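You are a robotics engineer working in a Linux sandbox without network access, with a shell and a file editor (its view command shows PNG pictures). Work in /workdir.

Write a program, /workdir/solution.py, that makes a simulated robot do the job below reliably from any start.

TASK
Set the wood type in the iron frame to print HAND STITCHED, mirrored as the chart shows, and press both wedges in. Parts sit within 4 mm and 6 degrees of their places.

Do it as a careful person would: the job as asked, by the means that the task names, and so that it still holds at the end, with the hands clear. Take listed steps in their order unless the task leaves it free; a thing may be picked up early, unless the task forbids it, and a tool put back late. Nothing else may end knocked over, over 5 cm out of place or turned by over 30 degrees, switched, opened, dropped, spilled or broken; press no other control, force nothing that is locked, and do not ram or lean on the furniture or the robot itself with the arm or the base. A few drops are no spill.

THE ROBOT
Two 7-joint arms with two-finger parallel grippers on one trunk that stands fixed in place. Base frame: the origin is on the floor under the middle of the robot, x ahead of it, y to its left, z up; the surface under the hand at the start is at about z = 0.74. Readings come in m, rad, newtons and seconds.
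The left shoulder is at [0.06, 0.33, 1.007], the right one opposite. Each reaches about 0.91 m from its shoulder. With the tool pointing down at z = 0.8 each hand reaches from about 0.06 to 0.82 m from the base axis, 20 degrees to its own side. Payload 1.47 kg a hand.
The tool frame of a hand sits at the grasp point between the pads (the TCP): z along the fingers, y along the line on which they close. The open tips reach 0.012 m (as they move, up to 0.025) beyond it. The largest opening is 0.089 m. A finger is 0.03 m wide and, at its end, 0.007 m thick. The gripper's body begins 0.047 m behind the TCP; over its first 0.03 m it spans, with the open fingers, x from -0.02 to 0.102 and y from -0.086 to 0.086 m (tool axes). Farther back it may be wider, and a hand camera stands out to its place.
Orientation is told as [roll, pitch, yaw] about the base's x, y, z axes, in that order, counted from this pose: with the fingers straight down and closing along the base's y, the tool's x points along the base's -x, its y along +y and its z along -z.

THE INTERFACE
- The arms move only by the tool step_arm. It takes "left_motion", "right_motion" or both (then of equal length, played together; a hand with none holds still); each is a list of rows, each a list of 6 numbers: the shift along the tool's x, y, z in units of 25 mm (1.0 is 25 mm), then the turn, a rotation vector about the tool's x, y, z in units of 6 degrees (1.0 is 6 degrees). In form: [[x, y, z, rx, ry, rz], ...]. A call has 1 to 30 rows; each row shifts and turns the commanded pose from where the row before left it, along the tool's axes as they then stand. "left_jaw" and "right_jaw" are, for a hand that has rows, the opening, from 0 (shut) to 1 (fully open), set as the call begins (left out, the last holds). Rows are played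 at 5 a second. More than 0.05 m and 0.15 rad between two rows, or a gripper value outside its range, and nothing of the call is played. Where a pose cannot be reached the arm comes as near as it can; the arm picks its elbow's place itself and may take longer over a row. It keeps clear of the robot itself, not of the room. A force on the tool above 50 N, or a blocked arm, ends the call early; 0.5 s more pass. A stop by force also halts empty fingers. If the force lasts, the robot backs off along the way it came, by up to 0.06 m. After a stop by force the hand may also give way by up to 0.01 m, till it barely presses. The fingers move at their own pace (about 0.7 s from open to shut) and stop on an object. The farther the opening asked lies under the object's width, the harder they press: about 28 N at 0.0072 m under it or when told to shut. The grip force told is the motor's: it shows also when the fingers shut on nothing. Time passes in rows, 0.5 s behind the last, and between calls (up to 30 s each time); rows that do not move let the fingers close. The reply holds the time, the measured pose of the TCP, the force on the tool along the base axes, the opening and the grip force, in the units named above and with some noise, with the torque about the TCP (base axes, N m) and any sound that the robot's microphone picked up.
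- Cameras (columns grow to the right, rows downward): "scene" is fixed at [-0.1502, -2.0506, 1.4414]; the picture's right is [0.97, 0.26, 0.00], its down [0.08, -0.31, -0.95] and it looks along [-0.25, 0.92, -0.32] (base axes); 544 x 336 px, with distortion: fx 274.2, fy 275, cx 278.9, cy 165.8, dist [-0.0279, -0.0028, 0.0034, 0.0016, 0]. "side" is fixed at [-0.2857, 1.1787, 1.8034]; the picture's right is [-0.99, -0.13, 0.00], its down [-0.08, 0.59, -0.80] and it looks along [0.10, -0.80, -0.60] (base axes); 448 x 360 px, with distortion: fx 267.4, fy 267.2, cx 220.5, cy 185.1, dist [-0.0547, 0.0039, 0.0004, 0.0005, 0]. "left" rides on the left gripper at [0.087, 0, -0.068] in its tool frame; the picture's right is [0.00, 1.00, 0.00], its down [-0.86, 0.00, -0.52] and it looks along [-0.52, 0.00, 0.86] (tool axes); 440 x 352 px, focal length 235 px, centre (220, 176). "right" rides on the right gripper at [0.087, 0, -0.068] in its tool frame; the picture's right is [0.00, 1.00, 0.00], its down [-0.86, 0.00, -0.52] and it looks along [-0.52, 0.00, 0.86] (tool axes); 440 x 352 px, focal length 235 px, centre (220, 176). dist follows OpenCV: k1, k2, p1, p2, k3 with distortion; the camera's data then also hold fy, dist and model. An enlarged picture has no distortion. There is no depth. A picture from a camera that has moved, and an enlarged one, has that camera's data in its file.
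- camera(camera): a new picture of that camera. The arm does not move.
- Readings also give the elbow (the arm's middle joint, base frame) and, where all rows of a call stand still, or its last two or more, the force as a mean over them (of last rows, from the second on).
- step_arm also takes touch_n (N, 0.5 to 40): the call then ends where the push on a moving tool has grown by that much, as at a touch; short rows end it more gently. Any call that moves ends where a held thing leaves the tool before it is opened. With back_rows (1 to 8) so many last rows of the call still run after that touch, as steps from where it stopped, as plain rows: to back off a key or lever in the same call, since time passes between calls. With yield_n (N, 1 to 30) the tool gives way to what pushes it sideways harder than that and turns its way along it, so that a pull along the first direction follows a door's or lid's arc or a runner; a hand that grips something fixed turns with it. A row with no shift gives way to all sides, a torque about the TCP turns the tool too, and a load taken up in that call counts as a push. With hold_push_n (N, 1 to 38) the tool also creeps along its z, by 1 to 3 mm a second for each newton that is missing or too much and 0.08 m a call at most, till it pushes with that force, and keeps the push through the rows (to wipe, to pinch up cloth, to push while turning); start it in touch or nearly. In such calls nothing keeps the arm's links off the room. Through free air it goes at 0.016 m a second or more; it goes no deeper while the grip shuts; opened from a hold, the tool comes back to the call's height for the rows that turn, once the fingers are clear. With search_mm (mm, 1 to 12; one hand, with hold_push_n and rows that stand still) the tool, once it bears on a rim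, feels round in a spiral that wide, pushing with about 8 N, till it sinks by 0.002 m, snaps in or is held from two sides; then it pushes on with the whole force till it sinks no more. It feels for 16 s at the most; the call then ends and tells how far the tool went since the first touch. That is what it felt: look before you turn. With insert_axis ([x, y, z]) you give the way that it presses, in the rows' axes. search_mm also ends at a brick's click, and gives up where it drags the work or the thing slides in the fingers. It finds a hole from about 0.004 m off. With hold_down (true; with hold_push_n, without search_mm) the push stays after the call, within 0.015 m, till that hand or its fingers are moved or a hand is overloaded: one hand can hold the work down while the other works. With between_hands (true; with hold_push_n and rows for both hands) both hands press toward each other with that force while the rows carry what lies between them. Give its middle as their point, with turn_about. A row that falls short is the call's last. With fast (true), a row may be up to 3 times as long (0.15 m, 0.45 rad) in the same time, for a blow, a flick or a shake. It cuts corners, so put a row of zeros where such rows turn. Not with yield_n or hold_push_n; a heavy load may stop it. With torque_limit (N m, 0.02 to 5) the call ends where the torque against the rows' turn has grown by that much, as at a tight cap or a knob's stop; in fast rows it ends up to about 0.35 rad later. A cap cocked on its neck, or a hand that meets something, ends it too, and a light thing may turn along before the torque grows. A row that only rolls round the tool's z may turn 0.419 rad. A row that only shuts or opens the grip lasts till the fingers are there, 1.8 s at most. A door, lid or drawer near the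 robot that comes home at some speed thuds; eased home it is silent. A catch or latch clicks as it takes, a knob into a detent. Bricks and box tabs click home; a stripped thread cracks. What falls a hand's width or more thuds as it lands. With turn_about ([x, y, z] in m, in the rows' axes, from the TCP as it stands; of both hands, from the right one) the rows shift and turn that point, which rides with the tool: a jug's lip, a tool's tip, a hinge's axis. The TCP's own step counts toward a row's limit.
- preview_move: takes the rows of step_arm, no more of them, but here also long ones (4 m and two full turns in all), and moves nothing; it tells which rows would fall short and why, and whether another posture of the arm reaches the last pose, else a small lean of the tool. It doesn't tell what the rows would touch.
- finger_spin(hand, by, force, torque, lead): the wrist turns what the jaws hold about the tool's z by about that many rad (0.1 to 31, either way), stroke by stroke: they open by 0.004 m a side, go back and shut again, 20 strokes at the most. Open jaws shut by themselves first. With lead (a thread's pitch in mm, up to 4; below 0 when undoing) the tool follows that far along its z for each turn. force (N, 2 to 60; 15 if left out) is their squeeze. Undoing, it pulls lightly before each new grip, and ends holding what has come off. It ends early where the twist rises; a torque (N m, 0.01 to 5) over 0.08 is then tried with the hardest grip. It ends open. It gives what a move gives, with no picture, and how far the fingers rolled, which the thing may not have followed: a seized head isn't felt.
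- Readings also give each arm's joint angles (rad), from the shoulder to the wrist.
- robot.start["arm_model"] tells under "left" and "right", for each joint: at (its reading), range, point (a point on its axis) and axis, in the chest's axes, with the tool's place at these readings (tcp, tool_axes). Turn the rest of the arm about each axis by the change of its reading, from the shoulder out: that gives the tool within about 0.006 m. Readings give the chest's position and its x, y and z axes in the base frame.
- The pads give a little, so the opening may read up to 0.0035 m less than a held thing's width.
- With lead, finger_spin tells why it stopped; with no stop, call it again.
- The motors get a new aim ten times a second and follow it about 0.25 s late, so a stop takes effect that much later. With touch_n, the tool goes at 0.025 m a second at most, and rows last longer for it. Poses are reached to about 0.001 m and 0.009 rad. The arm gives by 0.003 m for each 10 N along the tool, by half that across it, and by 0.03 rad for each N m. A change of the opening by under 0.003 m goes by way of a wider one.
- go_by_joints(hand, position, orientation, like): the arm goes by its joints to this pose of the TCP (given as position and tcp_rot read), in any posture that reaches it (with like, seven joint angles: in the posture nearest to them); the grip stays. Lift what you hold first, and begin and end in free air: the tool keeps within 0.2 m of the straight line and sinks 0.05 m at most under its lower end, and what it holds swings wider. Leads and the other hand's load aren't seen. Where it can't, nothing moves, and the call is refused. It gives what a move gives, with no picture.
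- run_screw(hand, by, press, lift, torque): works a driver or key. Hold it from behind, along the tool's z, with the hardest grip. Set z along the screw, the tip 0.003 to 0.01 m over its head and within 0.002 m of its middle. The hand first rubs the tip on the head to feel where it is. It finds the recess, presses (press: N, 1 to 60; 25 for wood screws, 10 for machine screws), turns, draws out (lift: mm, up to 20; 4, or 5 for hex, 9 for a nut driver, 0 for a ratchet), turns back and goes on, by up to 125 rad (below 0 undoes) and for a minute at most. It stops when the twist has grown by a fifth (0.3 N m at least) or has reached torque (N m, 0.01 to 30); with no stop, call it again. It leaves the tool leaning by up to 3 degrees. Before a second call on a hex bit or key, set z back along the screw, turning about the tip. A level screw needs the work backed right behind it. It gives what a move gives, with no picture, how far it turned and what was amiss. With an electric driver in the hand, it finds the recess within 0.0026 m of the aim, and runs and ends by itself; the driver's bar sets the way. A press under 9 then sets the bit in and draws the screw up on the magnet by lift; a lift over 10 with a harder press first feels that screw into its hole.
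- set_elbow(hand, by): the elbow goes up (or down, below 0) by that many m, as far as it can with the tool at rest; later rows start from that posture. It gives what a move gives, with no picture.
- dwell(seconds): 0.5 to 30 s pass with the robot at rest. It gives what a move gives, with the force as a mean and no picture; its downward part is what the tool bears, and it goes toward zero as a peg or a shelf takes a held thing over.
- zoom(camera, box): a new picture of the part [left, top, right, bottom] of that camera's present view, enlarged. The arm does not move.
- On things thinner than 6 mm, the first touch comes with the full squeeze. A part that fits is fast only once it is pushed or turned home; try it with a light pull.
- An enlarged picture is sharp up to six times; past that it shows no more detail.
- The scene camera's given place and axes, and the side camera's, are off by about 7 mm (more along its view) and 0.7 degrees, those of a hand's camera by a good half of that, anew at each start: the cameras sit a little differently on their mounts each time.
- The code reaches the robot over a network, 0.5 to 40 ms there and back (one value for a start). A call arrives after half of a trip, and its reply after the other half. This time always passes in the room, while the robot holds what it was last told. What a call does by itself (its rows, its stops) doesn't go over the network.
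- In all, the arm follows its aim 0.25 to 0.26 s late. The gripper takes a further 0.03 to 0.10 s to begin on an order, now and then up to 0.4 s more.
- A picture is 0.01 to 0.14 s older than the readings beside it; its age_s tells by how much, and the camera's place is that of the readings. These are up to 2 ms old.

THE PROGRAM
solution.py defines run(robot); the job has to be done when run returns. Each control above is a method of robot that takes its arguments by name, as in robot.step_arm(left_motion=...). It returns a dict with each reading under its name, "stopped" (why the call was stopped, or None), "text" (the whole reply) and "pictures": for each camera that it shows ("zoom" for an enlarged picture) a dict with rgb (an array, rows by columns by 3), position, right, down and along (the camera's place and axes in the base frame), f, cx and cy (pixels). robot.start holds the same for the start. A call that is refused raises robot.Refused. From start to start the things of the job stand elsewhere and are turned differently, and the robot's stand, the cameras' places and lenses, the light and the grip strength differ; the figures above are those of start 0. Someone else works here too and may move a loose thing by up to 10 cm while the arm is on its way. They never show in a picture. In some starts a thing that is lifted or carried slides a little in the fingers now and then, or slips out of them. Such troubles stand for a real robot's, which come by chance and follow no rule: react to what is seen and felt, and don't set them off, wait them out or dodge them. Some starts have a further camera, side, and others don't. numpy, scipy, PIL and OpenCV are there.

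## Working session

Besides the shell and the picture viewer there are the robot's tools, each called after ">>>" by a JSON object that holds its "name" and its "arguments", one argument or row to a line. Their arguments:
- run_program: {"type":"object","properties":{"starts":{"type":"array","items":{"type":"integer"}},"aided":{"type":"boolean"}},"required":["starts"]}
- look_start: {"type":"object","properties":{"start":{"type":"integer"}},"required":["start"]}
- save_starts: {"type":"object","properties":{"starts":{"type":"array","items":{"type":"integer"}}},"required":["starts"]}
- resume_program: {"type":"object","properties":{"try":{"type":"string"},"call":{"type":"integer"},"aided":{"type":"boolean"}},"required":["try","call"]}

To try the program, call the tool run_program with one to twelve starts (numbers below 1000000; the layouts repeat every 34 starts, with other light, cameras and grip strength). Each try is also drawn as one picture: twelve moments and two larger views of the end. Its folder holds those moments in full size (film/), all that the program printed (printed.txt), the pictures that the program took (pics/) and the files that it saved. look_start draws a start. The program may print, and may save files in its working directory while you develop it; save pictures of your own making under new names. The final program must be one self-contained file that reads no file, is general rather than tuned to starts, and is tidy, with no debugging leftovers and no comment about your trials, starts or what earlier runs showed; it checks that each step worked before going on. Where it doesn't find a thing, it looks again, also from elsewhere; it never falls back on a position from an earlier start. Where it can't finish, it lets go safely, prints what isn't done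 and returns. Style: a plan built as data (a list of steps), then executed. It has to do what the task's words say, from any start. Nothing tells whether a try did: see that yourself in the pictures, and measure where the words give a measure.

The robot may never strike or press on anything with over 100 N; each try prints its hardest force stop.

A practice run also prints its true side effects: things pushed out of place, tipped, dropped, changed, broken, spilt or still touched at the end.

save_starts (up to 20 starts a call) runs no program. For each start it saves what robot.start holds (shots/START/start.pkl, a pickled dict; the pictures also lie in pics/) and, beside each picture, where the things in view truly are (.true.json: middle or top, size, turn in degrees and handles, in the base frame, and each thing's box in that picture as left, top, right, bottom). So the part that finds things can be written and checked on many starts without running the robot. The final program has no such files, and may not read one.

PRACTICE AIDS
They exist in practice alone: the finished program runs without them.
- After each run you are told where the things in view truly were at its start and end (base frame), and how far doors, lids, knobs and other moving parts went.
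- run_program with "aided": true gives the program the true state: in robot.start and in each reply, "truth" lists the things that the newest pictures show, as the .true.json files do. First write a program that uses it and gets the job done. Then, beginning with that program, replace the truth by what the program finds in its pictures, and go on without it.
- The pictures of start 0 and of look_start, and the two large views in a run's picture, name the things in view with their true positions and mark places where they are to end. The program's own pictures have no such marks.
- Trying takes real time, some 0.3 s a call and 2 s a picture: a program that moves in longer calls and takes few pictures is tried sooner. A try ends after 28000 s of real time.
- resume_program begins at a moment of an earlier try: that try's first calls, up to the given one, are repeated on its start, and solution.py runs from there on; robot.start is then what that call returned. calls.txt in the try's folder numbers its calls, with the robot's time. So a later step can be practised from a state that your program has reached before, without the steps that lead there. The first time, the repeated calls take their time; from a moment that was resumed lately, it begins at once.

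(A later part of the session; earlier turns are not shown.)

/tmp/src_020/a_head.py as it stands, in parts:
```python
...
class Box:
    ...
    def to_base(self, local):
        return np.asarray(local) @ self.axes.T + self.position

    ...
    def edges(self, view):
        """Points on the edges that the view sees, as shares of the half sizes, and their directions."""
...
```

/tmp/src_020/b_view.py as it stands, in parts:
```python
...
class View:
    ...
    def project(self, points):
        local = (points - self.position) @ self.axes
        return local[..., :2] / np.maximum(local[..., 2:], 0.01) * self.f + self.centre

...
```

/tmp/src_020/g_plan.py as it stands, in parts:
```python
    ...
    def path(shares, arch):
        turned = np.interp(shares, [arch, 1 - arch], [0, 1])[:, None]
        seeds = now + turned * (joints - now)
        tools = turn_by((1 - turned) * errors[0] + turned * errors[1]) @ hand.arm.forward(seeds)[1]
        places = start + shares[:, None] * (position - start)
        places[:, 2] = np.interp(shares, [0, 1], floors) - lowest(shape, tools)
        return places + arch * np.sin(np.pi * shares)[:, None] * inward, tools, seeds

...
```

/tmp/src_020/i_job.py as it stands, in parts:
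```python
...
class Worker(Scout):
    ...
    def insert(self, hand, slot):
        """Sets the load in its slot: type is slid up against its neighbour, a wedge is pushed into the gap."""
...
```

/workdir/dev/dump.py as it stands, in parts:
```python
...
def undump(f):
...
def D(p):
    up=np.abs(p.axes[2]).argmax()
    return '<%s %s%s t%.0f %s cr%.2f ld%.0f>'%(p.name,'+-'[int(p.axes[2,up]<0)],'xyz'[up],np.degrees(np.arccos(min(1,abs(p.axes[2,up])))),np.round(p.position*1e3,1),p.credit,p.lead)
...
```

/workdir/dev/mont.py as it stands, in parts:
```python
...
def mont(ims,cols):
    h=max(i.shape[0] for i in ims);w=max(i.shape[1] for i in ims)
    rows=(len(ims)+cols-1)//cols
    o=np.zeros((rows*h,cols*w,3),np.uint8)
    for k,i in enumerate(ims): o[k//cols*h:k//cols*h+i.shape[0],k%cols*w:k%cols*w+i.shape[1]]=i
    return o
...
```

```bash
cd /workdir; cat src/g_plan.py; cat dev/trace.py
```

```text
# ---------------------------------------------------------------- room for the hand

def hand_shape(width, opening, load=None):
    """The hand as boxes along the tool's axes (middles, half sizes), its fingers anywhere between two openings."""
    tip, near, far = np.array([finger_reach(width), width / 2, opening / 2]) / MM
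    finger = np.array([[[-15, near, tip - 20], [15, far + 7, tip]],
                       [[-15, near, tip - 45], [15, far + 14, tip - 18]],
                       [[-17, near, -50], [17, far + 30, tip - 38]]])
    body = [[[-20, -86, -77], [102, 86, -47]], [[-45, -60, -200], [110, 60, -77]]]
    spans = np.r_[finger, finger * [1, -1, 1], body] * MM
    if load:
        spans = np.r_[spans, [[load.corners().min(0), load.corners().max(0)]]]
    return spans.mean(1), np.abs(spans[:, 1] - spans[:, 0]) / 2


def lowest(shape, tools):
    """How far above the TCP the shape's lowest point lies."""
    up = tools[..., 2, :]
    return (up @ shape[0].T - np.abs(up) @ shape[1].T).min(-1)


def way_out(tool):
    """The direction closest to straight up in which open fingers slide off a part."""
    return unit(Z - tool[:, 1] * tool[2, 1])


def clearance(shape, positions, tool, boxes):
    """How far the shape stays from the boxes, for each position of the tool, by the best separating plane."""
    if not boxes:
        return np.ones(len(positions))
    middles, halves = shape
    sides = np.array([box.axes.T for box in boxes]) @ tool
    own = np.broadcast_to(np.eye(3), sides.shape)
    crossed = np.cross(own[:, :, None], sides[:, None]).reshape(-1, 9, 3)
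    crossed[np.linalg.norm(crossed, axis=2) < 1e-3] = X
    normals = np.concatenate([own, sides, unit(crossed)], 1)
    radii = np.einsum("bnk,bk->bn", np.abs(normals @ sides.transpose(0, 2, 1)), [box.half for box in boxes])
    middle = np.einsum("bnc,bc->bn", normals, np.array([box.position for box in boxes]) @ tool)
    apart = (middle[..., None] - normals @ middles.T) - (normals @ (positions @ tool).T).transpose(2, 0, 1)[..., None]
    return (np.abs(apart) - radii[..., None] - np.abs(normals) @ halves.T).max(2).min((1, 2))


def within_reach(shape, position, tool, boxes):
    """The boxes that the shape could meet if the tool moved a little from this pose."""
    return [box for box in boxes if box.distance(position) < 0.25
            and clearance(shape, position[None], tool, [box])[0] < 0.04]


def crowding(room, margin):
    """What it costs to work with so little room."""
    return np.where(room < margin, np.inf, (np.maximum(4.5 * MM - room, 0) / (2.2 * MM)) ** 2)


def postures(arm, positions, tools, scene):
    """The arm's joints for the poses, and a cost that is infinite where it cannot work there."""
    joints, room = arm.solve(positions, tools)
    room = np.minimum(room, arm.solve(positions + 0.06 * Z, tools, joints)[1])
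    wrists = arm.forward(joints)[2][:, 4]
    fine = (room > 0.15) & (wrists[:, 2] > TABLE_Z + 0.125) & (positions[:, 1] * arm.side > -0.25)
    if scene.chart:
        fine &= scene.chart.distance(wrists) > 0.07
    costs = np.where(fine, 3 * np.maximum(0.4 - room, 0), np.inf)
    for position, tool in scene.misses:
        costs += (np.linalg.norm(positions - position, axis=1) < 0.03) * (1 + 3 * (angle_between(tools, tool) < 0.2))
    return joints, costs


def look_pose(target, distance, heading, slant):
    """The tool pose whose camera looks at the target from that distance, slanting from straight down."""
    tool = spin(Z, heading) @ spin(Y, CAMERA_LEAN - slant) @ TOOL_DOWN
    return target - tool @ (CAMERA_AXES[:, 2] * distance + CAMERA_AT), tool


def viewpoints(arm, point, distance, scene, first_heading):
    """Up to four safe poses, with their joints, that see the point from directions as different as can be."""
    headings, slants = grid(first_heading + np.radians(range(0, 360, 15)), [0.8, 0.55, 0.3, 0.1]).T
    positions, tools = look_pose(point, distance, headings, slants)
    joints, costs = postures(arm, positions, tools, scene)
    shape = hand_shape(0.03, FULL_OPENING)
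    fine = np.isfinite(costs) & (positions[:, 2] + lowest(shape, tools) > scene.ceiling)
    for i in np.flatnonzero(fine) if scene.chart else []:
        fine[i] = clearance(shape, positions[i:i + 1], tools[i], [scene.chart])[0] > 0.02
    rays = tools @ CAMERA_AXES[:, 2]
    apart = np.where(fine, 2 + slants, 0)
    chosen = []
    while len(chosen) < 4 and apart.max() > 0.15:
        chosen.append(apart.argmax())
        apart = np.minimum(apart, np.linalg.norm(rays - rays[chosen[-1]], axis=1))
    return [(positions[i], tools[i], joints[i]) for i in sorted(chosen, key=lambda i: joints[i, 6])]


def course(hand, position, tool, joints, shape, scene, pace):
    """Poses, one to a row, that lead through free air to this pose; None where the chart is in the way.

    The hand keeps its lowest point on a straight line, or bows towards the shoulder, and turns as its joints would.
    """
    start, axes = hand.pose
    now, actual = hand.arm.solve(start[None], axes[None])[0][0], hand.reading("joint angles")
    roll = actual[6] + actual[4] * np.cos(actual[5])
    now[6] = roll + wrap(now[6] - roll)
    errors = turn_between(hand.arm.forward(np.array([now, joints]))[1], np.array([axes, tool]))
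    floors = start[2] + lowest(shape, axes), position[2] + lowest(shape, tool)
    inward = unit(hand.arm.shoulder - (start + position) / 2)

    def path(shares, arch):
        turned = np.interp(shares, [arch, 1 - arch], [0, 1])[:, None]
        seeds = now + turned * (joints - now)
        tools = turn_by((1 - turned) * errors[0] + turned * errors[1]) @ hand.arm.forward(seeds)[1]
        places = start + shares[:, None] * (position - start)
        places[:, 2] = np.interp(shares, [0, 1], floors) - lowest(shape, tools)
        return places + arch * np.sin(np.pi * shares)[:, None] * inward, tools, seeds

    fine = np.linspace(0, 1, 41)
    ways = []
    for arch in (0, 0.05, 0.1, 0.16, 0.24):
        places, tools, seeds = path(fine, arch)
        room = [clearance(shape, p[None], t, [scene.chart] * (scene.chart is not None))[0]
                for p, t in zip(places, tools)]
        if min(room) >= min(0.02, room[0] - MM, room[-1] - MM):
            ways.append((hand.arm.solve(places, tools, seeds)[1].min() < -0.2, arch, places, tools))
            if not ways[-1][0]:
                break
    if not ways:
        return None
    _, arch, places, tools = min(ways)
    steps = np.maximum(np.linalg.norm(np.diff(places, axis=0), axis=1) / pace,
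                       angle_between(tools[:-1], tools[1:]) / 0.13)
    rows = np.r_[0, np.cumsum(steps + 1e-6)]
    places, tools, _ = path(np.interp(np.linspace(0, rows[-1], int(rows[-1]) + 2), rows, fine), arch)
    return places[1:], tools[1:]


# ---------------------------------------------------------------- picking and placing

# A way to hold a part: the tool's axes and a choice of places for the TCP, both in the part's frame, with their costs.
Grip = namedtuple("Grip", "turn width offsets costs")
# A grip that this hand can take from this opening and in this posture, turned by lean to reach farther.
Hold = namedtuple("Hold", "hand grip opening joints lean", defaults=[np.eye(3)])
# Poses that all have the same face up, with their costs; final ones lie in the forme.
Stance = namedtuple("Stance", "positions axes costs final")
# One pick and place. end is the part where it is put, joints the posture there.
Transfer = namedtuple("Transfer", "cost hold offset end joints final")

MOST_TILT = np.radians(63)
RELEASE_GAP = 7 * MM
HEADINGS = np.radians(range(0, 360, 30))


def pinches(middle, half, across, wanted=0):
    """The grips that close along this direction on a box about the middle.

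    Those with less than the wanted square mm of pad on the box are costly.
    """
    along_face = np.cross(across, np.roll(across, 1) if across[2] else Z)
    sides = np.array([along_face, np.cross(across, along_face)])
    spans = np.linalg.norm(sides * half, axis=1)
    width = 2 * np.linalg.norm(across * half)
    face = grid(*np.linspace(-0.92, 0.92, 12) * spans[:, None]) @ sides
    tips = grid(np.arange(-36, 37, 2), [0], np.arange(-27, 16, 2)) * MM
    for sign, angle in itertools.product((1, -1), np.radians(range(0, 360, 15))):
        along = spin(across, angle) @ along_face
        turn = np.column_stack([np.cross(sign * across, along), sign * across, along])
        x, _, z = np.moveaxis(face @ turn - tips[:, None], -1, 0)
        covered = (np.abs(x) < 14 * MM) & (z < -MM) & (z > -28 * MM)
        contact = covered.mean(1) * 4 * spans.prod() / MM ** 2
        lever = np.linalg.norm(covered @ face, axis=1) / np.maximum(covered.sum(1), 1)
        costs = 90 / np.maximum(contact, 1) + lever / 0.02 + np.abs(tips[:, 0]) / 0.06 + 7 * (contact < wanted)
        keep = (contact > 38) & (z.min(1) > -60 * MM) & (tips[:, 2] < (face @ turn)[:, 2].max())
        yield Grip(turn, width, middle + (tips[keep] - finger_reach(width) * Z) @ turn.T, costs[keep])


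@functools.cache
def grips_for(name):
    """Every grip on two opposite faces of a piece, or on a wedge's body or knob."""
    if name != "wedge":
        return [grip for across in np.eye(3) for grip in pinches(np.zeros(3), size_of(name) / 2, across)]
    body = Box([0, 0, -5 * MM], np.eye(3), np.array([7.8, 12, 6]) * MM)
    grips = [grip for across in (X, Y) for grip in pinches(body.position, body.half, across, wanted=70)]
    for across in spin(Z, np.radians([45, 135])) @ X:
        for turn, width, offsets, costs in pinches(12 * MM * Z, np.array([7.4, 7.4, 5]) * MM, across):
            keep = clearance(hand_shape(width, width), offsets, turn, [body]) > 1.5 * MM
            keep &= np.abs(offsets @ turn[:, 0] - 12 * MM * turn[2, 0]) < 11 * MM
            grips += [Grip(turn, width, offsets[keep], costs[keep] + 4)] * bool(keep.any())
    return grips


def tilt_of(tool):
    return np.arccos(np.clip(-tool[2, 2], -1, 1))


def square_holds(part, hands, scene, boxes, margin):
    """The ways in which the hands can take the part, with the pads flat on it, from among these boxes."""
    boxes = [box for box in boxes if box.distance(part.position) < 0.2]
    grips = [grip for grip in grips_for(part.name)
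             if tilt_of(part.axes @ grip.turn) < MOST_TILT and abs(part.axes[2] @ grip.turn[:, 1]) < 0.72]
    tools = part.axes @ np.array([grip.turn for grip in grips])
    middles = part.to_base([grip.offsets[grip.costs.argmin()] for grip in grips])
    reached = [(hand, *postures(hand.arm, middles, tools, scene)) for hand in hands]
    holds = []
    for i, (grip, tool) in enumerate(zip(grips, tools)):
        able = [(hand, joints[i], costs[i]) for hand, joints, costs in reached if np.isfinite(costs[i])]
        near = within_reach(hand_shape(grip.width, grip.width + 0.01), middles[i], tool, boxes) if able else []
        for slack, worry in ((10 * MM, 0), (5 * MM, 1.5)) if able else ():
            shape = hand_shape(grip.width, grip.width + slack)
            offsets, costs = grip.offsets, grip.costs + worry + (tilt_of(tool) / 0.6) ** 2 + 4 * tool[2, 1] ** 2
            room = np.ones(len(offsets))
            for step in (0, 12 * MM, 28 * MM):
                room = np.minimum(room, clearance(shape, part.to_base(offsets) + way_out(tool) * step, tool, near))
                offsets, costs, room = offsets[room >= margin], costs[room >= margin], room[room >= margin]
            costs = costs + crowding(room, margin)
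            holds += [Hold(hand, Grip(grip.turn, grip.width, offsets, costs + cost), grip.width + slack, joints)
                      for hand, joints, cost in able if len(offsets)]
    return holds


def holds_for(part, hands, scene, boxes, margin):
    """The square holds on the part; failing those, holds that lean outward, in which the pads pull it straight."""
    away = min((part.position - hand.arm.shoulder for hand in hands), key=np.linalg.norm)
    for lean in spin(unit(np.cross(away, Z)), np.radians([0, 7, 13])):
        holds = square_holds(part.at(part.position, lean @ part.axes), hands, scene, boxes, margin)
        if holds or np.linalg.norm(away[:2]) < 0.65:
            break
    return [hold._replace(lean=lean) for hold in holds]


def present_hold(hand):
    """The hold that the hand has on its load."""
    turn = hand.load.axes.T
    grip = Grip(turn, hand.grip.width, -(turn @ hand.load.position)[None], np.zeros(1))
    return Hold(hand, grip, hand.opening, hand.reading("joint angles"))


def is_buried(part, scene):
    """Whether another part lies over this one."""
    over = [box for other in scene.parts if other is not part for box in other.boxes()]
    room = clearance((np.zeros((1, 3)), part.half[None]), part.position + np.outer([0, 6, 14], Z) * MM, part.axes, over)
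    return room.min() < min(room[0], 0) - 2.5 * MM


def slot_stance(slot, frame):
    count = len(slot.turns)
    return Stance(np.tile(frame.to_base(slot.place), (count, 1)), frame.axes @ slot.turns, np.zeros(count), True)


def open_spots(part, hands, scene, goal, but):
    """Level spots in the open and well within the bench's edges, with their costs as a stop on the way to the goal."""
    spots = grid(np.arange(0.3, 0.8, 0.015), np.arange(-0.5, 0.5, 0.015), [TABLE_Z])
    for tray in scene.trays:
        spots[tray.distance(spots + 0.01 * Z) < 0, 2] += TRAY_FLOOR
    things = [box.corners() for box in scene.trays + scene.frame.boxes()] + [[p.position] for p in scene.parts]
    borders = ConvexHull(np.concatenate(things)[:, :2]).equations
    inside = (spots[:, :2] @ borders[:, :2].T + borders[:, 2]).max(1) < -0.025
    room = np.min([box.distance(spots + 2 * MM * Z) for box in scene.obstacles(but)], 0) - part.half.max()
    arm = min((hand.arm for hand in hands), key=lambda arm: np.linalg.norm(goal - arm.shoulder))
    stretch = np.linalg.norm((spots - arm.shoulder)[:, :2], axis=1)
    costs = (3 * (np.linalg.norm(spots - part.position, axis=1) + np.linalg.norm(spots - goal, axis=1)
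                  - np.linalg.norm(goal - part.position))
             + 60 * np.maximum(0.06 - room, 0) + 40 * np.clip(stretch - 0.62, 0, 0.1)
             + 4 * (spots[:, 1] * arm.side < -0.2))
    costs[~inside | (room < 0.022)] = np.inf
    chosen, left = [], costs.copy()
    while len(chosen) < 20 and np.isfinite(left.min()):
        chosen.append(left.argmin())
        left[np.linalg.norm(spots - spots[chosen[-1]], axis=1) < 0.05] = np.inf
    return spots[chosen], costs[chosen]


def work_left(part):
    """A guess at what it still costs to set a part that rests like this."""
    return 7 + 10 * (1 - np.round(part.axes[2, 2]))


def open_stances(part, hands, scene, goal, but=None):
    """The ways to put the part down in the open, one for each face that it can rest on."""
    spots, costs = open_spots(part, hands, scene, goal, but)
    spot, heading = grid(range(len(spots)), range(len(HEADINGS))).astype(int).T
    stances = []
    for up in (Z, X, -X) if part.name == "wedge" else (Z, X, -X, Y, -Y, -Z):
        axes = spin(Z, HEADINGS) @ least_turn(up, Z)
        awkward = 0.25 * angle_between(axes, scene.frame.axes) if up[2] > 0 else 0.6 * (1 + axes[:, 0, 2])
        stances.append(Stance(spots[spot] + Z * (np.abs(up) @ part.half), axes[heading],
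                              costs[spot] + awkward[heading], False))
    return stances if len(spots) else []


def transfers(part, holds, stances, scene, boxes, margin):
    """Ways to bring the part from these holds into these stances, the promising ones first."""
    pairs = []
    for hold, stance in itertools.product(holds, stances):
        tool = stance.axes[0] @ hold.grip.turn
        tilt = tilt_of(tool)
        if tilt < (np.radians(35) if stance.final else MOST_TILT + 0.1) and abs(tool[2, 1]) < 0.1:
            cost = 3 + (tilt / (0.16 if stance.final else 0.6)) ** 2
            ahead = 0 if stance.final else work_left(part.at(part.position, stance.axes[0]))
            pairs.append((cost + ahead + hold.grip.costs.min(), cost, hold, stance))
    for _, cost, hold, stance in sorted(pairs, key=lambda pair: pair[0]):
        turn, width, offsets, grip_costs = hold.grip
        shape = hand_shape(width, width + RELEASE_GAP)
        tools = stance.axes @ turn
        middles = stance.positions + stance.axes @ offsets[grip_costs.argmin()]
        joints, costs = postures(hold.hand.arm, middles, tools, scene)
        costs += stance.costs + 0.15 * np.abs(joints - hold.joints).max(1)
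        for i in np.argsort(costs)[:min(10, np.isfinite(costs).sum())]:
            near = within_reach(shape, middles[i], tools[i], boxes)
            room = clearance(shape, stance.positions[i] + offsets @ stance.axes[i].T, tools[i], near)
            total = grip_costs + crowding(room, margin)
            if np.isfinite(total.min()):
                yield Transfer(cost + costs[i] + total.min(), hold, offsets[total.argmin()],
                               part.at(stance.positions[i], stance.axes[i]), joints[i], stance.final)
                break


def best_transfer(part, holds, stances, scene, margin):
    """The best of the first few ways to bring the part into one of the stances, or None."""
    found = itertools.islice(transfers(part, holds, stances, scene, scene.boxes(but=part), margin), 5)
    return min(found, key=lambda move: move.cost + (0 if move.final else work_left(move.end)), default=None)


def plan_transfers(part, slot, hands, scene, margin):
    """A cheap series of transfers that ends with the part in the slot; empty if none is found.

    The part is shifted at most once before each turn onto another face.
    """
    def same_face_up(axes, other):
        return axes[2] @ other[2] > 0.99

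    boxes, goal = scene.boxes(but=part), slot_stance(slot, scene.frame)
    order = itertools.count()
    queue, tried = [(0, next(order), part, False, [])], set()
    while queue and len(tried) < 14:
        _, _, state, shifted, moves = heapq.heappop(queue)
        if moves and moves[-1].final:
            return moves
        posed = bool(moves), *np.round(state.position / 0.1), *np.round(state.axes.ravel() * 3)
        if posed in tried:
            continue
        tried.add(posed)
        holds = holds_for(state, hands, scene, boxes, margin)
        found = list(itertools.islice(transfers(state, holds, [goal], scene, boxes, margin), 5))
        if min((move.cost for move in found), default=np.inf) > 10:
            stances = [stance for stance in open_stances(state, hands, scene, goal.positions[0], but=part)
                       if not (shifted and same_face_up(stance.axes[0], state.axes))]
            found += itertools.islice(transfers(state, holds, stances, scene, boxes, margin), 5)
        for move in found:
            cost = sum(step.cost for step in moves + [move]) + (0 if move.final else 1.3 * work_left(move.end))
            heapq.heappush(queue, (cost, next(order), move.end, same_face_up(move.end.axes, state.axes),
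                                   moves + [move]))
    return next((moves for *_, moves in sorted(queue) if moves[-1].final), [])




# ======================= DEV TRACE =======================
_setbacks = [0]; _MAX_SETBACKS = 12
import os, pickle, time as _time, traceback, collections, resource
np.set_printoptions(precision=2, suppress=True, linewidth=200)
_log = None; _job = None; _depth = [0]; _recent = collections.deque(maxlen=5); _dumps = [0]; _calls=[0]; _truth={}
def _now(): return max(h.reply['time'] for h in _job.hands) if _job else 0
def P(*a): print('%6.1f #%d' % (_now(), _calls[0]), '  ' * _depth[0], *a, file=_log, flush=True)
def _d(p):
    if isinstance(p, Part):
        up = np.abs(p.axes[2]).argmax()
        return '<%s %s%s t%.0f %s yaw%.0f cr%.2f ld%.0f>' % (p.name, '+-'[int(p.axes[2, up] < 0)], 'xyz'[up], np.degrees(np.arccos(min(1, abs(p.axes[2, up])))),
            np.round(p.position * 1e3, 1), np.degrees(np.arctan2(p.axes[1, up - 2], p.axes[0, up - 2])), p.credit, p.lead)
    if isinstance(p, Transfer):
        return '{%s c%.1f w%.0f tiltB%.0f %s %s}' % (p.hold.hand.name, p.cost, p.hold.grip.width * 1e3, np.degrees(tilt_of(p.end.axes @ p.hold.grip.turn)), 'FINAL' if p.final else 'stage', np.round(p.end.position * 1e3))
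    if isinstance(p, Hand): return p.name
    if isinstance(p, View): return 'view'
    if isinstance(p, (list, tuple)): return '[' + ' '.join(_d(x) for x in p[:4]) + ('..%d' % len(p) if len(p) > 4 else '') + ']'
    if isinstance(p, np.ndarray): return str(np.round(p * 1e3, 1)) if p.ndim == 1 else 'arr'
    if isinstance(p, float): return '%.4f' % p
    return str(p)
def _box(b): return b and dict(vars(b), cls=type(b).__name__)
def _dump(tag, views=None):
    sc = _job.scene; _dumps[0] += 1
    if _dumps[0] > 40: return
    vs = [dict(png=cv2.imencode('.jpg', v.rgb, [1, 97])[1], f=v.f, centre=v.centre, told=v.told, mount=v.mount.copy(), opening=v.opening, wood=v.wood) for v in (views or _recent)]
    name = 'd%02d_%s.pkl' % (_dumps[0], tag)
    pickle.dump(dict(views=vs, frame=sc.frame and sc.frame.values, trays=[_box(t) for t in sc.trays], chart=_box(sc.chart), parts=[_box(p) for p in sc.parts], misses=sc.misses,
                     hands=[dict(pose=h.pose, load=_box(h.load), grip=h.grip and tuple(h.grip), mount=h.mount, wood=h.wood, joints=h.reading('joint angles')) for h in _job.hands]), open(name, 'wb'))
    P('dumped', name)
def _wrap(cls, name, before=True, after=None):
    f = getattr(cls, name)
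    def g(self, *a, **k):
        if before: P(name, *map(_d, a))
        _depth[0] += 1; t = _time.process_time()
        try: r = f(self, *a, **k)
        except Setback as e:
            if not hasattr(e, 'seen'): e.seen = 1; _setbacks[0] += 1; P('SETBACK', e); _dump('setback')
            raise
        finally: _depth[0] -= 1
        if after: after(self, r, _time.process_time() - t, *a, **k)
        return r
    setattr(cls, name, g)
def _stock(self, r, t, views, point, radius):
    P('stock cpu %.1f' % t, [len(x) for x in r.values()], 'puzzles', ''.join(sorted(p.name[0] for p in self.scene.parts)))
    for p in self.scene.parts:
        if np.linalg.norm((p.position - point)[:2]) < radius: P('     ', _d(p))
    if radius == EVERYWHERE: P('mounts', *[h.mount * 1e3 for h in self.hands], 'frame', self.scene.frame.values * [1e3, 1e3, 57.3], 'chart', self.scene.chart is not None, len(self.scene.trays))
    if radius < EVERYWHERE or _SAVE_SURVEY: _dump('stock', views)
_SAVE_SURVEY = True
for _n in ('survey', 'explore', 'park'): _wrap(Scout, _n, before=_n != 'park')
_wrap(Scout, 'fly', False)
_wrap(Scout, 'take_stock', False, _stock)
for _n in ('transfer', 'insert', 'lower', 'put_away', 'release', 'enter'): _wrap(Worker, _n)
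_wrap(Worker, 'pick', False, lambda s, r, t, part, move: P('picked', r, 'opening %.1f' % (move.hold.hand.opening * 1e3), 'F', move.hold.hand.reading('wrist_force')))
_wrap(Worker, 'push_down', True, lambda s, r, t, w, f: P('pressed', w in s.pressed, 'snapped', w in s.snapped))
for _n in ('seek',): _wrap(Job, _n)
_confirm = Scout.confirm
def _c(self, part, views, *a):
    old = copy.copy(part); r = _confirm(self, part, views, *a)
    if old.name and (len(views) == 1 or not r): P('confirm', r, _d(part), 'moved', _d(part.position - old.position), '%.1f deg' % np.degrees(angle_between(part.axes, old.axes)),
        'local', _d(self.scene.frame.to_local(part.position)) if self.scene.frame.covers(part.position, 0) else '', _err(part))
    return r
Scout.confirm = _c
_ff = fit_frame
def fit_frame(frame, *a, **k):
    new, share = _ff(frame, *a, **k); P('frame', np.r_[frame.to_local(new.position)[:2] * 1e3, np.degrees(new.values[2] - frame.values[2])], 'share %.2f' % share); return new, share
_fh = fit_held
def _true(p):
    key = {'sprig': 'sprig block', 'wedge': 'brass wedge'}.get(p.name, 'letter %s block' % p.name.lower())
    c = [t for t in _truth.get('now', []) if t['name'] == key]
    return min(c, key=lambda t: np.linalg.norm(p.position - t['centre']), default=None)
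def _err(p):
    t = _true(p)
    return '' if t is None else 'ERR %s tilt %.0f/%.0f' % (_d(p.position - t['centre']), np.degrees(np.arccos(np.clip(p.axes[2, 2], -1, 1))), t['tilt'])
def _vd(v): return dict(png=cv2.imencode('.jpg', v.rgb, [1, 98])[1], f=v.f, centre=v.centre, told=v.told, mount=v.mount.copy(), opening=v.opening, wood=v.wood)
def fit_held(part, view, tool):
    r = _fh(part, view, tool)
    P('held', r and 'sh %s turn %.0f cr %.2f' % (_d((r.position - part.position) @ tool), np.degrees(turn_between(part.axes, r.axes) @ tool)[1], r.credit), _err(r or part))
    if _truth:
        with open('held.pkl', 'ab') as f: pickle.dump(dict(view=_vd(view), part=_box(part), tool=tool, fit=_box(r), truth=_true(part), t=_now(), frame=_job.scene.frame.values, all=_truth['now']), f)
    return r
_pt = plan_transfers
def plan_transfers(part, slot, hands, scene, margin):
    t = _time.process_time(); r = _pt(part, slot, hands, scene, margin); P('plan', _d(part), 'm%.1f' % (margin * 1e3), *map(_d, r), 'cpu %.1f' % (_time.process_time() - t)); return r
_view = Hand.view
def _v(self, *a):
    p0 = self.pose; v = _view(self, *a); _recent.append(v); p1 = self.pose
    print('%.1f view' % _now(), self.name, _d(p1[0] - p0[0]), '%.1f' % (1e3 * angle_between(p0[1], p1[1])), file=_track, flush=True)
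    return v
_track = open('track.txt', 'w')
_swing = Hand.swing
def _sw(self, position, tool):
    self._cmd = position.copy(), tool.copy(); _swing(self, position, tool)
Hand.swing = _sw
Hand.view = _v
_play = Hand.play
def _p(self, rows, opening=None, **o):
    r = _play(self, rows, opening, **o)
    c, A = getattr(self, '_cmd', self.pose)
    for row in np.asarray(rows): c, A = c + A @ row[:3] * ROW_SHIFT, A @ turn_by(row[3:] * ROW_TURN)
    print('%.1f play' % _now(), self.name, len(rows), 'load' if self.load else 'free', 'STOP' if r else 'ok', _d(self.pose[0] - c), _d(turn_between(A, self.pose[1])), list(o), self.reading('joint angles'), file=_track, flush=True)
    self._cmd = self.pose if r else (c, A)
    extra = [l[:150] for l in self.reply['text'].split('\n') if l.startswith('heard') or 'fell short' in l or 'short' in l]
    if r or extra or (o.keys() & {'touch_n', 'search_mm'} and (self.load or self.opening < 0.003) and _job.scene.frame.covers(self.pose[0], 0.02)):
        at = _d(_job.scene.frame.to_local(self.held.position)) if self.load else _d(self.pose[0])
        P('  move', len(rows), {k: v for k, v in o.items()}, at, 'F', self.reading('wrist_force'), (r or '')[:75], *extra)
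    return r
Hand.play = _p
_perform = Job.perform
def _pf(self, step):
    P('STEP', step.title); r = _perform(self, step)
    if not r: P('STEP FAILED')
    return r
Job.perform = _pf
_init = Job.__init__
def _i(self, robot):
    global _job
    _init(self, robot); _job = self
    pickle.dump({k: robot.start[k] for k in ('arm_model', 'chest position')}, open('arm.pkl', 'wb'))
Job.__init__ = _i
class _Counting:
    def __init__(s, r): s.r = r; s.start = r.start; s.Refused = r.Refused
    def __getattr__(s, n):
        f = getattr(s.r, n)
        def g(**k):
            _calls[0] += 1
            if _setbacks[0] > _MAX_SETBACKS or _now() > 2000 or os.path.exists('/workdir/STOP'): raise RuntimeError('dev abort')
            try:
                r = f(**k)
                if n == 'camera' and 'truth' in r: _truth['now'] = r['truth']
                return r
            except s.Refused as e: P('REFUSED', n, str(e)[:200]); raise
        return g
_run = run
def run(robot):
    global _log
    _log = open('log.txt', 'w'); t = _time.time()
    try: _run(_Counting(robot))
    except Exception as e: P(traceback.format_exc()); _dump('crash'); print('CRASH', repr(e))
    P('END real %.0f cpu %.0f mem %.0f' % (_time.time() - t, _time.process_time(), resource.getrusage(0).ru_maxrss / 1e3))
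```

```bash
cd /workdir; cat dev/dump.py dev/ed.py; ls runs | tail -30; ls runs/021_start230; grep -n "I " runs/021_start230/log.txt | head -40
```

```text
import sys; sys.path.insert(0,'/workdir/dev')
from data import *
import re
L=lib(); globals().update(L)
def unbox(d):
    if not d: return None
    d=dict(d); c=L[d.pop('cls')]; b=c.__new__(c); vars(b).update(d); return b
class R_: pass
def undump(f):
    f=glob.glob(f)[0]
    D=pickle.load(open(f,'rb')); s=int(re.search(r'start(\d+)',f).group(1))
    sc=Scene(); sc.frame=None if D['frame'] is None else Frame(*D['frame']); sc.trays=[unbox(t) for t in D['trays']]; sc.chart=unbox(D['chart']); sc.parts=[unbox(p) for p in D['parts']]; sc.misses=D['misses']
    views=[]
    for v in D['views']:
        w=View.__new__(View); w.rgb=cv2.imdecode(v['png'],1); w.f=v['f']; w.centre=v['centre']; w.size=np.array(w.rgb.shape[1::-1]); w.told=v['told']; w.mount=v['mount']; w.opening=v['opening']; w.wood=v['wood']; w.refresh(); views.append(w)
    r=R_(); r.start=pickle.load(open(f'/workdir/shots/{s%34}/start.pkl','rb')); r.Refused=KeyError
    if os.path.exists(os.path.dirname(f)+'/arm.pkl'): r.start.update(pickle.load(open(os.path.dirname(f)+'/arm.pkl','rb')))
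    job=Job(r); job.scene=sc
    for h,d in zip(job.hands,D['hands']):
        h.mount[:]=d['mount']; h.wood=d['wood']; h.load=unbox(d['load']); h.grip=d['grip'] and Grip(*d['grip']); h.reply=dict(r.start)
        h.reply[h.name+'_position']=d['pose'][0]-h.mount[6:]; h.reply[h.name+'_tcp_rot']=Rotation.from_matrix(d['pose'][1]@TOOL_DOWN).as_euler('xyz'); h.reply[h.name+'_joint angles']=d['joints']
        if h.load: h.reply[h.name+'_grip_width']=h.grip.width
    return job,sc,views
def D(p):
    up=np.abs(p.axes[2]).argmax()
    return '<%s %s%s t%.0f %s cr%.2f ld%.0f>'%(p.name,'+-'[int(p.axes[2,up]<0)],'xyz'[up],np.degrees(np.arccos(min(1,abs(p.axes[2,up])))),np.round(p.position*1e3,1),p.credit,p.lead)
def show(views,out='v/a.png',parts=(),cols=3,w=660):
    ims=[]
    for v in views:
        im=v.rgb[:,:,::-1].copy()
        for p in parts:
            pts,_=p.edges(v)
            for q in v.project(p.to_base(pts*p.half)): cv2.circle(im,tuple(np.round(q).astype(int).tolist()),1,(0,255,0),-1)
        ims.append(cv2.resize(im,(w,w*4//5),interpolation=cv2.INTER_AREA))
    cv2.imwrite('/workdir/'+out,mont(ims,cols))
def sub(f,a,b):
    f='/workdir/'+f; s=open(f).read(); assert s.count(a)==1,(f,a,s.count(a)); open(f,'w').write(s.replace(a,b))
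def between(f,a,b,new):
    f='/workdir/'+f; s=open(f).read(); assert s.count(a)==1,(f,a,s.count(a)); i=s.index(a); j=s.index(b,i+1) if b else len(s); open(f,'w').write(s[:i]+new+s[j:])
016_start27
016_start33
017_start104
017_start106
017_start107
017_start108
017_start110
017_start114
017_start115
019_start150
019_start151
019_start152
019_start153
019_start155
019_start156
019_start178
020_start205
020_start207
020_start213
020_start221
020_start226
020_start227
020_start228
021_start211
021_start215
021_start225
021_start229
021_start230
021_start232
021_start233
arm.pkl
calls.txt
d01_stock.pkl
d02_setback.pkl
d03_stock.pkl
d04_setback.pkl
d05_stock.pkl
d06_setback.pkl
d07_stock.pkl
d08_stock.pkl
d09_stock.pkl
film
film.png
log.txt
printed.txt
solution.py
track.txt
21: 101.8 #251          <I +z t0 [715.6 201.3 768.4] yaw134 cr0.97 ld35>
192: 428.2 #522  STEP set I (place 3 from the right in the front row)
193: 428.2 #522  plan <I +z t0 [715.6 201.3 768.4] yaw134 cr0.97 ld35> m1.2 {left c6.9 w24 tiltB0 FINAL [519.  92. 758.]} cpu 0.5
194: 428.2 #522  plan <I +z t0 [667.6 242.  768.3] yaw94 cr0.69 ld13> m1.2 {left c5.9 w24 tiltB0 FINAL [519.  92. 758.]} cpu 0.3
195: 428.2 #522  transfer <I +z t0 [667.6 242.  768.3] yaw94 cr0.69 ld13> {left c5.9 w24 tiltB0 FINAL [519.  92. 758.]} I (place 3 from the right in the front row)
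196: 438.1 #528      confirm True <I +z t0 [667.9 241.8 768.3] yaw95 cr0.89 ld12> moved [ 0.3 -0.2  0. ] 0.9 deg local  
206: 480.7 #590          <I +z t0 [715.8 201.1 768.4] yaw135 cr1.06 ld64>
209: 480.7 #590  plan <I +z t0 [715.8 201.1 768.4] yaw135 cr1.06 ld64> m1.2 {left c7.4 w24 tiltB0 FINAL [519.  92. 758.]} cpu 0.3
210: 480.7 #590  transfer <I +z t0 [715.8 201.1 768.4] yaw135 cr1.06 ld64> {left c7.4 w24 tiltB0 FINAL [519.  92. 758.]} I (place 3 from the right in the front row)
211: 486.8 #593      confirm True <I +z t0 [716.  200.9 768.4] yaw134 cr1.04 ld27> moved [ 0.2 -0.3 -0. ] 1.4 deg local  
215: 496.2 #600    insert left I (place 3 from the right in the front row)
216: 496.2 #600      enter left I (place 3 from the right in the front row) 0.0044
223: 505.1 #606      release left <I +z t0 [518.6  92.3 758.5] yaw140 cr1.13 ld1001>
225: 508.1 #610        confirm True <I +z t0 [519.1  92.2 758.5] yaw140 cr1.10 ld27> moved [-0.3  0.6 -0. ] 0.3 deg local [ 37.8 -24.    1.5] 
393: 782.2 #842          <I +z t0 [518.8  92.1 759.2] yaw140 cr1.02 ld63>
```

```bash
cd /workdir; sed -n 1,40p runs/021_start230/log.txt | cut -c1-170; sed -n 140,212p runs/021_start230/log.txt | cut -c1-190
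```

```text
   0.0 #0  STEP look over the bench
   0.0 #0  survey
 101.8 #251    frame [-3.87  4.1   0.16] share 0.93
 101.8 #251    frame [ 0. -0. -0.] share 0.93
 101.8 #251    stock cpu 33.2 [6, 0] puzzles ACDDEHHIKLNRSTTsww
 101.8 #251          <H +z t0 [609.1 -60.2 752.2] yaw163 cr1.07 ld43>
 101.8 #251          <A +z t0 [682.  101.1 752.2] yaw-130 cr1.08 ld106>
 101.8 #251          <N +z t0 [728.2  -4.9 752. ] yaw-152 cr1.07 ld54>
 101.8 #251          <C +z t0 [738.  135.3 752.3] yaw-144 cr0.99 ld47>
 101.8 #251          <K +z t0 [533.9 245.4 768.4] yaw-95 cr1.03 ld67>
 101.8 #251          <H +z t0 [686.9 262.  768.6] yaw90 cr1.07 ld33>
 101.8 #251          <T +z t0 [ 624.1 -356.8  768.4] yaw18 cr0.95 ld59>
 101.8 #251          <R +z t0 [ 695.  -326.2  768.3] yaw-85 cr1.00 ld48>
 101.8 #251          <D +z t0 [728.  340.5 768.4] yaw6 cr1.02 ld46>
 101.8 #251          <S +z t0 [762.3 -88.  751.8] yaw-111 cr1.08 ld31>
 101.8 #251          <D +z t0 [489.2 251.3 768.5] yaw-121 cr1.02 ld46>
 101.8 #251          <T +z t0 [ 554.2 -271.   768.4] yaw9 cr0.93 ld67>
 101.8 #251          <L +z t0 [ 683.9 -186.6  768.2] yaw-86 cr0.96 ld53>
 101.8 #251          <E +z t0 [741.1 297.4 768.6] yaw140 cr1.01 ld27>
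 101.8 #251          <sprig +z t0 [ 608.2 -202.5  768.2] yaw113 cr0.94 ld518>
 101.8 #251          <I +z t0 [715.6 201.3 768.4] yaw134 cr0.97 ld35>
 101.8 #251          <wedge +z t0 [ 624.4 -101.1  757.6] yaw83 cr0.71 ld0>
 101.8 #251          <wedge +z t0 [ 681.4 -108.   757.6] yaw67 cr0.78 ld0>
 101.8 #251    mounts [-0.05 -1.08 -9.72 -0.49  1.98 -4.69 -0.42 -0.62  0.31] [ 3.29  0.99  4.85 -4.48  8.53  1.61  0.47  0.66  0.49] frame [532.83  49.37 140.17] chart T
 101.8 #251    dumped d01_stock.pkl
 101.8 #251  STEP read the unclear pieces
 101.8 #251  STEP clear the frame
 101.8 #251  STEP set H (place 1 from the right in the back row)
 101.8 #251  plan <H +z t0 [609.1 -60.2 752.2] yaw163 cr1.07 ld43> m1.2 {right c4.2 w21 tiltB0 FINAL [466.  74. 758.]} cpu 0.5
 101.8 #251  plan <H +z t0 [686.9 262.  768.6] yaw90 cr1.07 ld33> m1.2 {left c4.1 w21 tiltB0 FINAL [466.  74. 758.]} cpu 0.2
 101.8 #251  transfer <H +z t0 [686.9 262.  768.6] yaw90 cr1.07 ld33> {left c4.1 w21 tiltB0 FINAL [466.  74. 758.]} H (place 1 from the right in the back row)
 140.3 #257      confirm True <H +z t0 [687.  261.7 768.6] yaw90 cr1.16 ld68> moved [ 0.1 -0.3 -0. ] 0.3 deg local  
 145.8 #260    picked True opening 20.9 F [ 0.   0.3 -0.2]
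 149.2 #262      SETBACK H slipped out of the fingers
 149.2 #262      dumped d02_setback.pkl
 149.2 #262  explore [568.8 160.7 820.9] 0.1250
 166.4 #306    frame [-0.08 -0.08  0.03] share 0.95
 166.4 #306    stock cpu 2.7 [0, 0] puzzles ACDDEHIIKLNRSTTsww
 166.4 #306          <K +z t0 [533.8 245.2 768.4] yaw-94 cr1.13 ld90>
 166.4 #306          <D +z t0 [489.3 251.2 768.5] yaw-121 cr1.11 ld57>
 349.2 #434    held sh [-0.4 -0.4 -0.3] turn 1 cr 1.16 
 349.2 #434    frame [-0.09 -0.27  0.07] share 0.83
 349.2 #434    frame [-0.08 -0.27  0.07] share 0.83
 349.2 #434    insert right S (place 1 from the right in the front row)
 349.2 #434      enter right S (place 1 from the right in the front row) 0.0035
 351.8 #435          move 3 {'touch_n': 6} [ 65.3 -23.6  28.8] F [ 0.  -0.3  0.1] 
 353.4 #436          move 5 {'touch_n': 5} [ 66.2 -24.1  15. ] F [ 0.6  0.2 -1.3] 
 353.4 #438        held sh [-0.2 -0.5  0.1] turn -0 cr 1.15 
 353.4 #438        frame [-0.02  0.44  0.03] share 0.83
 353.4 #438        frame [-0.02  0.44  0.03] share 0.83
 356.3 #439          move 10 {'touch_n': 7} [ 67.1 -24.    2.7] F [-0.3  0.8  0.2] 
 357.9 #440        move 5 {'touch_n': 6} [ 69.  -23.4   3. ] F [ 0.  -0.6  0.1] 
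 357.9 #440      release right <S +z t0 [494.5 112.2 758.5] yaw140 cr1.15 ld1031>
 360.9 #444        frame [ 0.06 -0.37  0.09] share 0.84
 360.9 #444        frame [ 0.07 -0.37  0.1 ] share 0.84
 360.9 #444        confirm True <S +z t0 [494.9 112.  758.5] yaw141 cr1.23 ld60> moved [0.2 0.7 0. ] 0.4 deg local [ 69.2 -23.8   1.5] 
 360.9 #444  STEP set T (place 2 from the right in the front row)
 360.9 #444  plan <T +z t0 [ 624.1 -356.8  768.4] yaw18 cr0.95 ld59> m1.2 {right c5.0 w24 tiltB0 FINAL [508. 102. 758.]} cpu 0.5
 360.9 #444  plan <T +z t0 [ 554.2 -271.   768.4] yaw9 cr0.93 ld67> m1.2 {right c5.0 w24 tiltB0 FINAL [508. 102. 758.]} cpu 0.3
 360.9 #444  transfer <T +z t0 [ 624.1 -356.8  768.4] yaw18 cr0.95 ld59> {right c5.0 w24 tiltB0 FINAL [508. 102. 758.]} T (place 2 from the right in the front row)
 365.1 #447      confirm True <T +z t0 [ 623.8 -357.   768.4] yaw19 cr1.16 ld79> moved [-0.2 -0.1 -0. ] 1.1 deg local  
 370.5 #450    picked True opening 23.8 F [-0.4  0.   1. ]
 374.2 #452      SETBACK T slipped out of the fingers
 374.2 #452      dumped d04_setback.pkl
 374.2 #452  explore [ 586.9 -192.5  818.5] 0.1250
 395.6 #499    frame [ 0.67  0.47 -0.05] share 0.98
 395.6 #499    stock cpu 1.0 [0, 0] puzzles ACDDEHIIKLNRSTTsww
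 395.6 #499          <T +z t0 [ 553.9 -270.9  768.4] yaw10 cr1.01 ld86>
 395.6 #499          <L +z t0 [ 683.7 -186.3  768.2] yaw-85 cr1.09 ld80>
 395.6 #499          <wedge +z t0 [ 623.9 -100.7  757.6] yaw83 cr0.82 ld0>
 395.6 #499    dumped d05_stock.pkl
 395.6 #499  plan <T +z t0 [ 553.9 -270.9  768.4] yaw10 cr1.01 ld86> m1.2 {right c5.0 w24 tiltB0 FINAL [507. 102. 758.]} cpu 0.3
 395.6 #499  plan <T +z t0 [ 615.5 -315.2  767.9] yaw29 cr1.09 ld61> m1.2 {right c5.0 w24 tiltB0 FINAL [507. 102. 758.]} cpu 0.3
 395.6 #499  transfer <T +z t0 [ 615.5 -315.2  767.9] yaw29 cr1.09 ld61> {right c5.0 w24 tiltB0 FINAL [507. 102. 758.]} T (place 2 from the right in the front row)
 402.7 #502      confirm True <T +z t0 [ 615.2 -315.4  767.9] yaw30 cr1.22 ld80> moved [-0.3 -0.2 -0. ] 0.6 deg local  
 408.5 #505    picked True opening 23.8 F [-0.1  0.   0.5]
 413.9 #509    held sh [ 0.3 -0.4  0.2] turn 0 cr 1.22 
 413.9 #509    frame [-0.28 -0.56 -0.07] share 0.93
 413.9 #509    insert right T (place 2 from the right in the front row)
 413.9 #509      enter right T (place 2 from the right in the front row) 0.0040
 416.3 #510          move 3 {'touch_n': 6} [ 47.6 -22.8  30.3] F [ 0.6 -1.5 -0.2] 
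 418.0 #511          move 6 {'touch_n': 5} [ 48.4 -24.2  14.2] F [0.1 0.5 0. ] 
 418.0 #513        held sh [0.2 0.1 0.3] turn 0 cr 0.81 
 418.0 #513        frame [0.02 0.06 0.1 ] share 0.96
 419.3 #514          move 2 {'touch_n': 5} [ 48.1 -22.6  13.7] F [ 0.2  0.2 -0.3] 
 420.2 #515          move 2 {'touch_n': 5} [ 49.3 -24.8  14.2] F [ 0.4  0.  -0.6] 
 421.1 #516          move 2 {'touch_n': 5} [ 47.9 -23.6  14.5] F [-0.6  0.7 -0.4] 
 423.7 #517          move 10 {'touch_n': 7} [ 50.1 -24.5   3.2] F [ 0.1  0.4 -0.9] 
 425.2 #518        move 5 {'touch_n': 6} [ 51.6 -24.6   2.1] F [ 0.  -2.4  0.4] 
 425.2 #518      release right <T +z t0 [507.5 101.8 758.5] yaw140 cr0.81 ld1044>
 428.2 #522        frame [-0.22  0.22 -0.18] share 0.91
 428.2 #522        confirm True <T +z t0 [508.6 101.3 758.5] yaw140 cr1.01 ld80> moved [-0.1 -0.4  0. ] 0.1 deg local [ 51.7 -24.3   1.5] 
 428.2 #522  STEP set I (place 3 from the right in the front row)
 428.2 #522  plan <I +z t0 [715.6 201.3 768.4] yaw134 cr0.97 ld35> m1.2 {left c6.9 w24 tiltB0 FINAL [519.  92. 758.]} cpu 0.5
 428.2 #522  plan <I +z t0 [667.6 242.  768.3] yaw94 cr0.69 ld13> m1.2 {left c5.9 w24 tiltB0 FINAL [519.  92. 758.]} cpu 0.3
 428.2 #522  transfer <I +z t0 [667.6 242.  768.3] yaw94 cr0.69 ld13> {left c5.9 w24 tiltB0 FINAL [519.  92. 758.]} I (place 3 from the right in the front row)
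 438.1 #528      confirm True <I +z t0 [667.9 241.8 768.3] yaw95 cr0.89 ld12> moved [ 0.3 -0.2  0. ] 0.9 deg local  
 445.2 #532      SETBACK the fingers stopped 0 mm apart, which does not fit I
 445.2 #532      dumped d06_setback.pkl
 445.2 #532  explore [667.9 241.8 768.3] 0.0350
 459.9 #545    stock cpu 0.3 [0, 0] puzzles ACDDEHIKLNRSTTsww
 459.9 #545    dumped d07_stock.pkl
 459.9 #545  explore [667.9 241.8 768.3] 0.1250
 480.7 #590    stock cpu 1.2 [0, 0] puzzles ACDDEHHIKLNRSTTsww
 480.7 #590          <D +z t0 [728.2 340.5 768.4] yaw7 cr1.05 ld67>
 480.7 #590          <E +z t0 [741.3 297.3 768.6] yaw141 cr1.07 ld65>
 480.7 #590          <I +z t0 [715.8 201.1 768.4] yaw135 cr1.06 ld64>
 480.7 #590          <H +z t0 [687.  314.8 768.4] yaw93 cr1.11 ld33>
 480.7 #590    dumped d08_stock.pkl
 480.7 #590  plan <I +z t0 [715.8 201.1 768.4] yaw135 cr1.06 ld64> m1.2 {left c7.4 w24 tiltB0 FINAL [519.  92. 758.]} cpu 0.3
 480.7 #590  transfer <I +z t0 [715.8 201.1 768.4] yaw135 cr1.06 ld64> {left c7.4 w24 tiltB0 FINAL [519.  92. 758.]} I (place 3 from the right in the front row)
 486.8 #593      confirm True <I +z t0 [716.  200.9 768.4] yaw134 cr1.04 ld27> moved [ 0.2 -0.3 -0. ] 1.4 deg local  
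 492.1 #596    picked True opening 23.8 F [ 0.9  0.  -0.7]
```

```bash
cd /workdir; sed -n 40,48p runs/021_start230/log.txt | cut -c1-170; cat > /tmp/t1.py <<'E'
import sys; sys.path.insert(0,'/workdir/dev')
from dump import *
job,sc,views=undump('runs/021_start230/d03_stock.pkl')
p=[p for p in sc.parts if p.name=='I' and p.position[1]>0.23][0]
print(D(p),p.support,p.likeness,p.stain,p.face_read)
ims=[]
_,_,v2=undump('runs/021_start230/d06_setback.pkl')
for v in views+v2[-1:]:
    c=v.project(p.position).astype(int); im=v.rgb[:,:,::-1].copy()
    pts,_=p.edges(v)
    for q in v.project(p.to_base(pts*p.half)): cv2.circle(im,tuple(np.round(q).astype(int).tolist()),0,(0,255,0),-1)
    im=cv2.copyMakeBorder(im,100,100,100,100,0)
    ims.append(cv2.resize(im[c[1]:c[1]+200,c[0]:c[0]+200],(400,400),interpolation=cv2.INTER_CUBIC))
cv2.imwrite('v/a.png',mont(ims,3))
E
python /tmp/t1.py
```

```text
 166.4 #306          <D +z t0 [489.3 251.2 768.5] yaw-121 cr1.11 ld57>
 166.4 #306    dumped d03_stock.pkl
 166.4 #306  plan <H +z t0 [609.1 -60.2 752.2] yaw163 cr1.07 ld43> m1.2 {right c4.2 w21 tiltB0 FINAL [466.  74. 758.]} cpu 0.3
 166.4 #306  transfer <H +z t0 [609.1 -60.2 752.2] yaw163 cr1.07 ld43> {right c4.2 w21 tiltB0 FINAL [466.  74. 758.]} H (place 1 from the right in the back row)
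 178.2 #312      confirm True <H +z t0 [609.1 -60.3 752.2] yaw164 cr1.17 ld67> moved [-0.  -0.2 -0. ] 0.1 deg local  
 183.5 #315    picked True opening 20.9 F [ 0.3 -0.8  0.3]
 187.6 #319    held sh [-0.4 -0.3  0. ] turn -0 cr 1.27 
 187.6 #319    frame [ 0.2  -0.1   0.04] share 0.90
 187.6 #319    insert right H (place 1 from the right in the back row)
<I +z t0 [667.6 242.  768.3] cr0.69 ld13> 0.5997111711486396 43.29754884895598 0.08476674181084523 True
```

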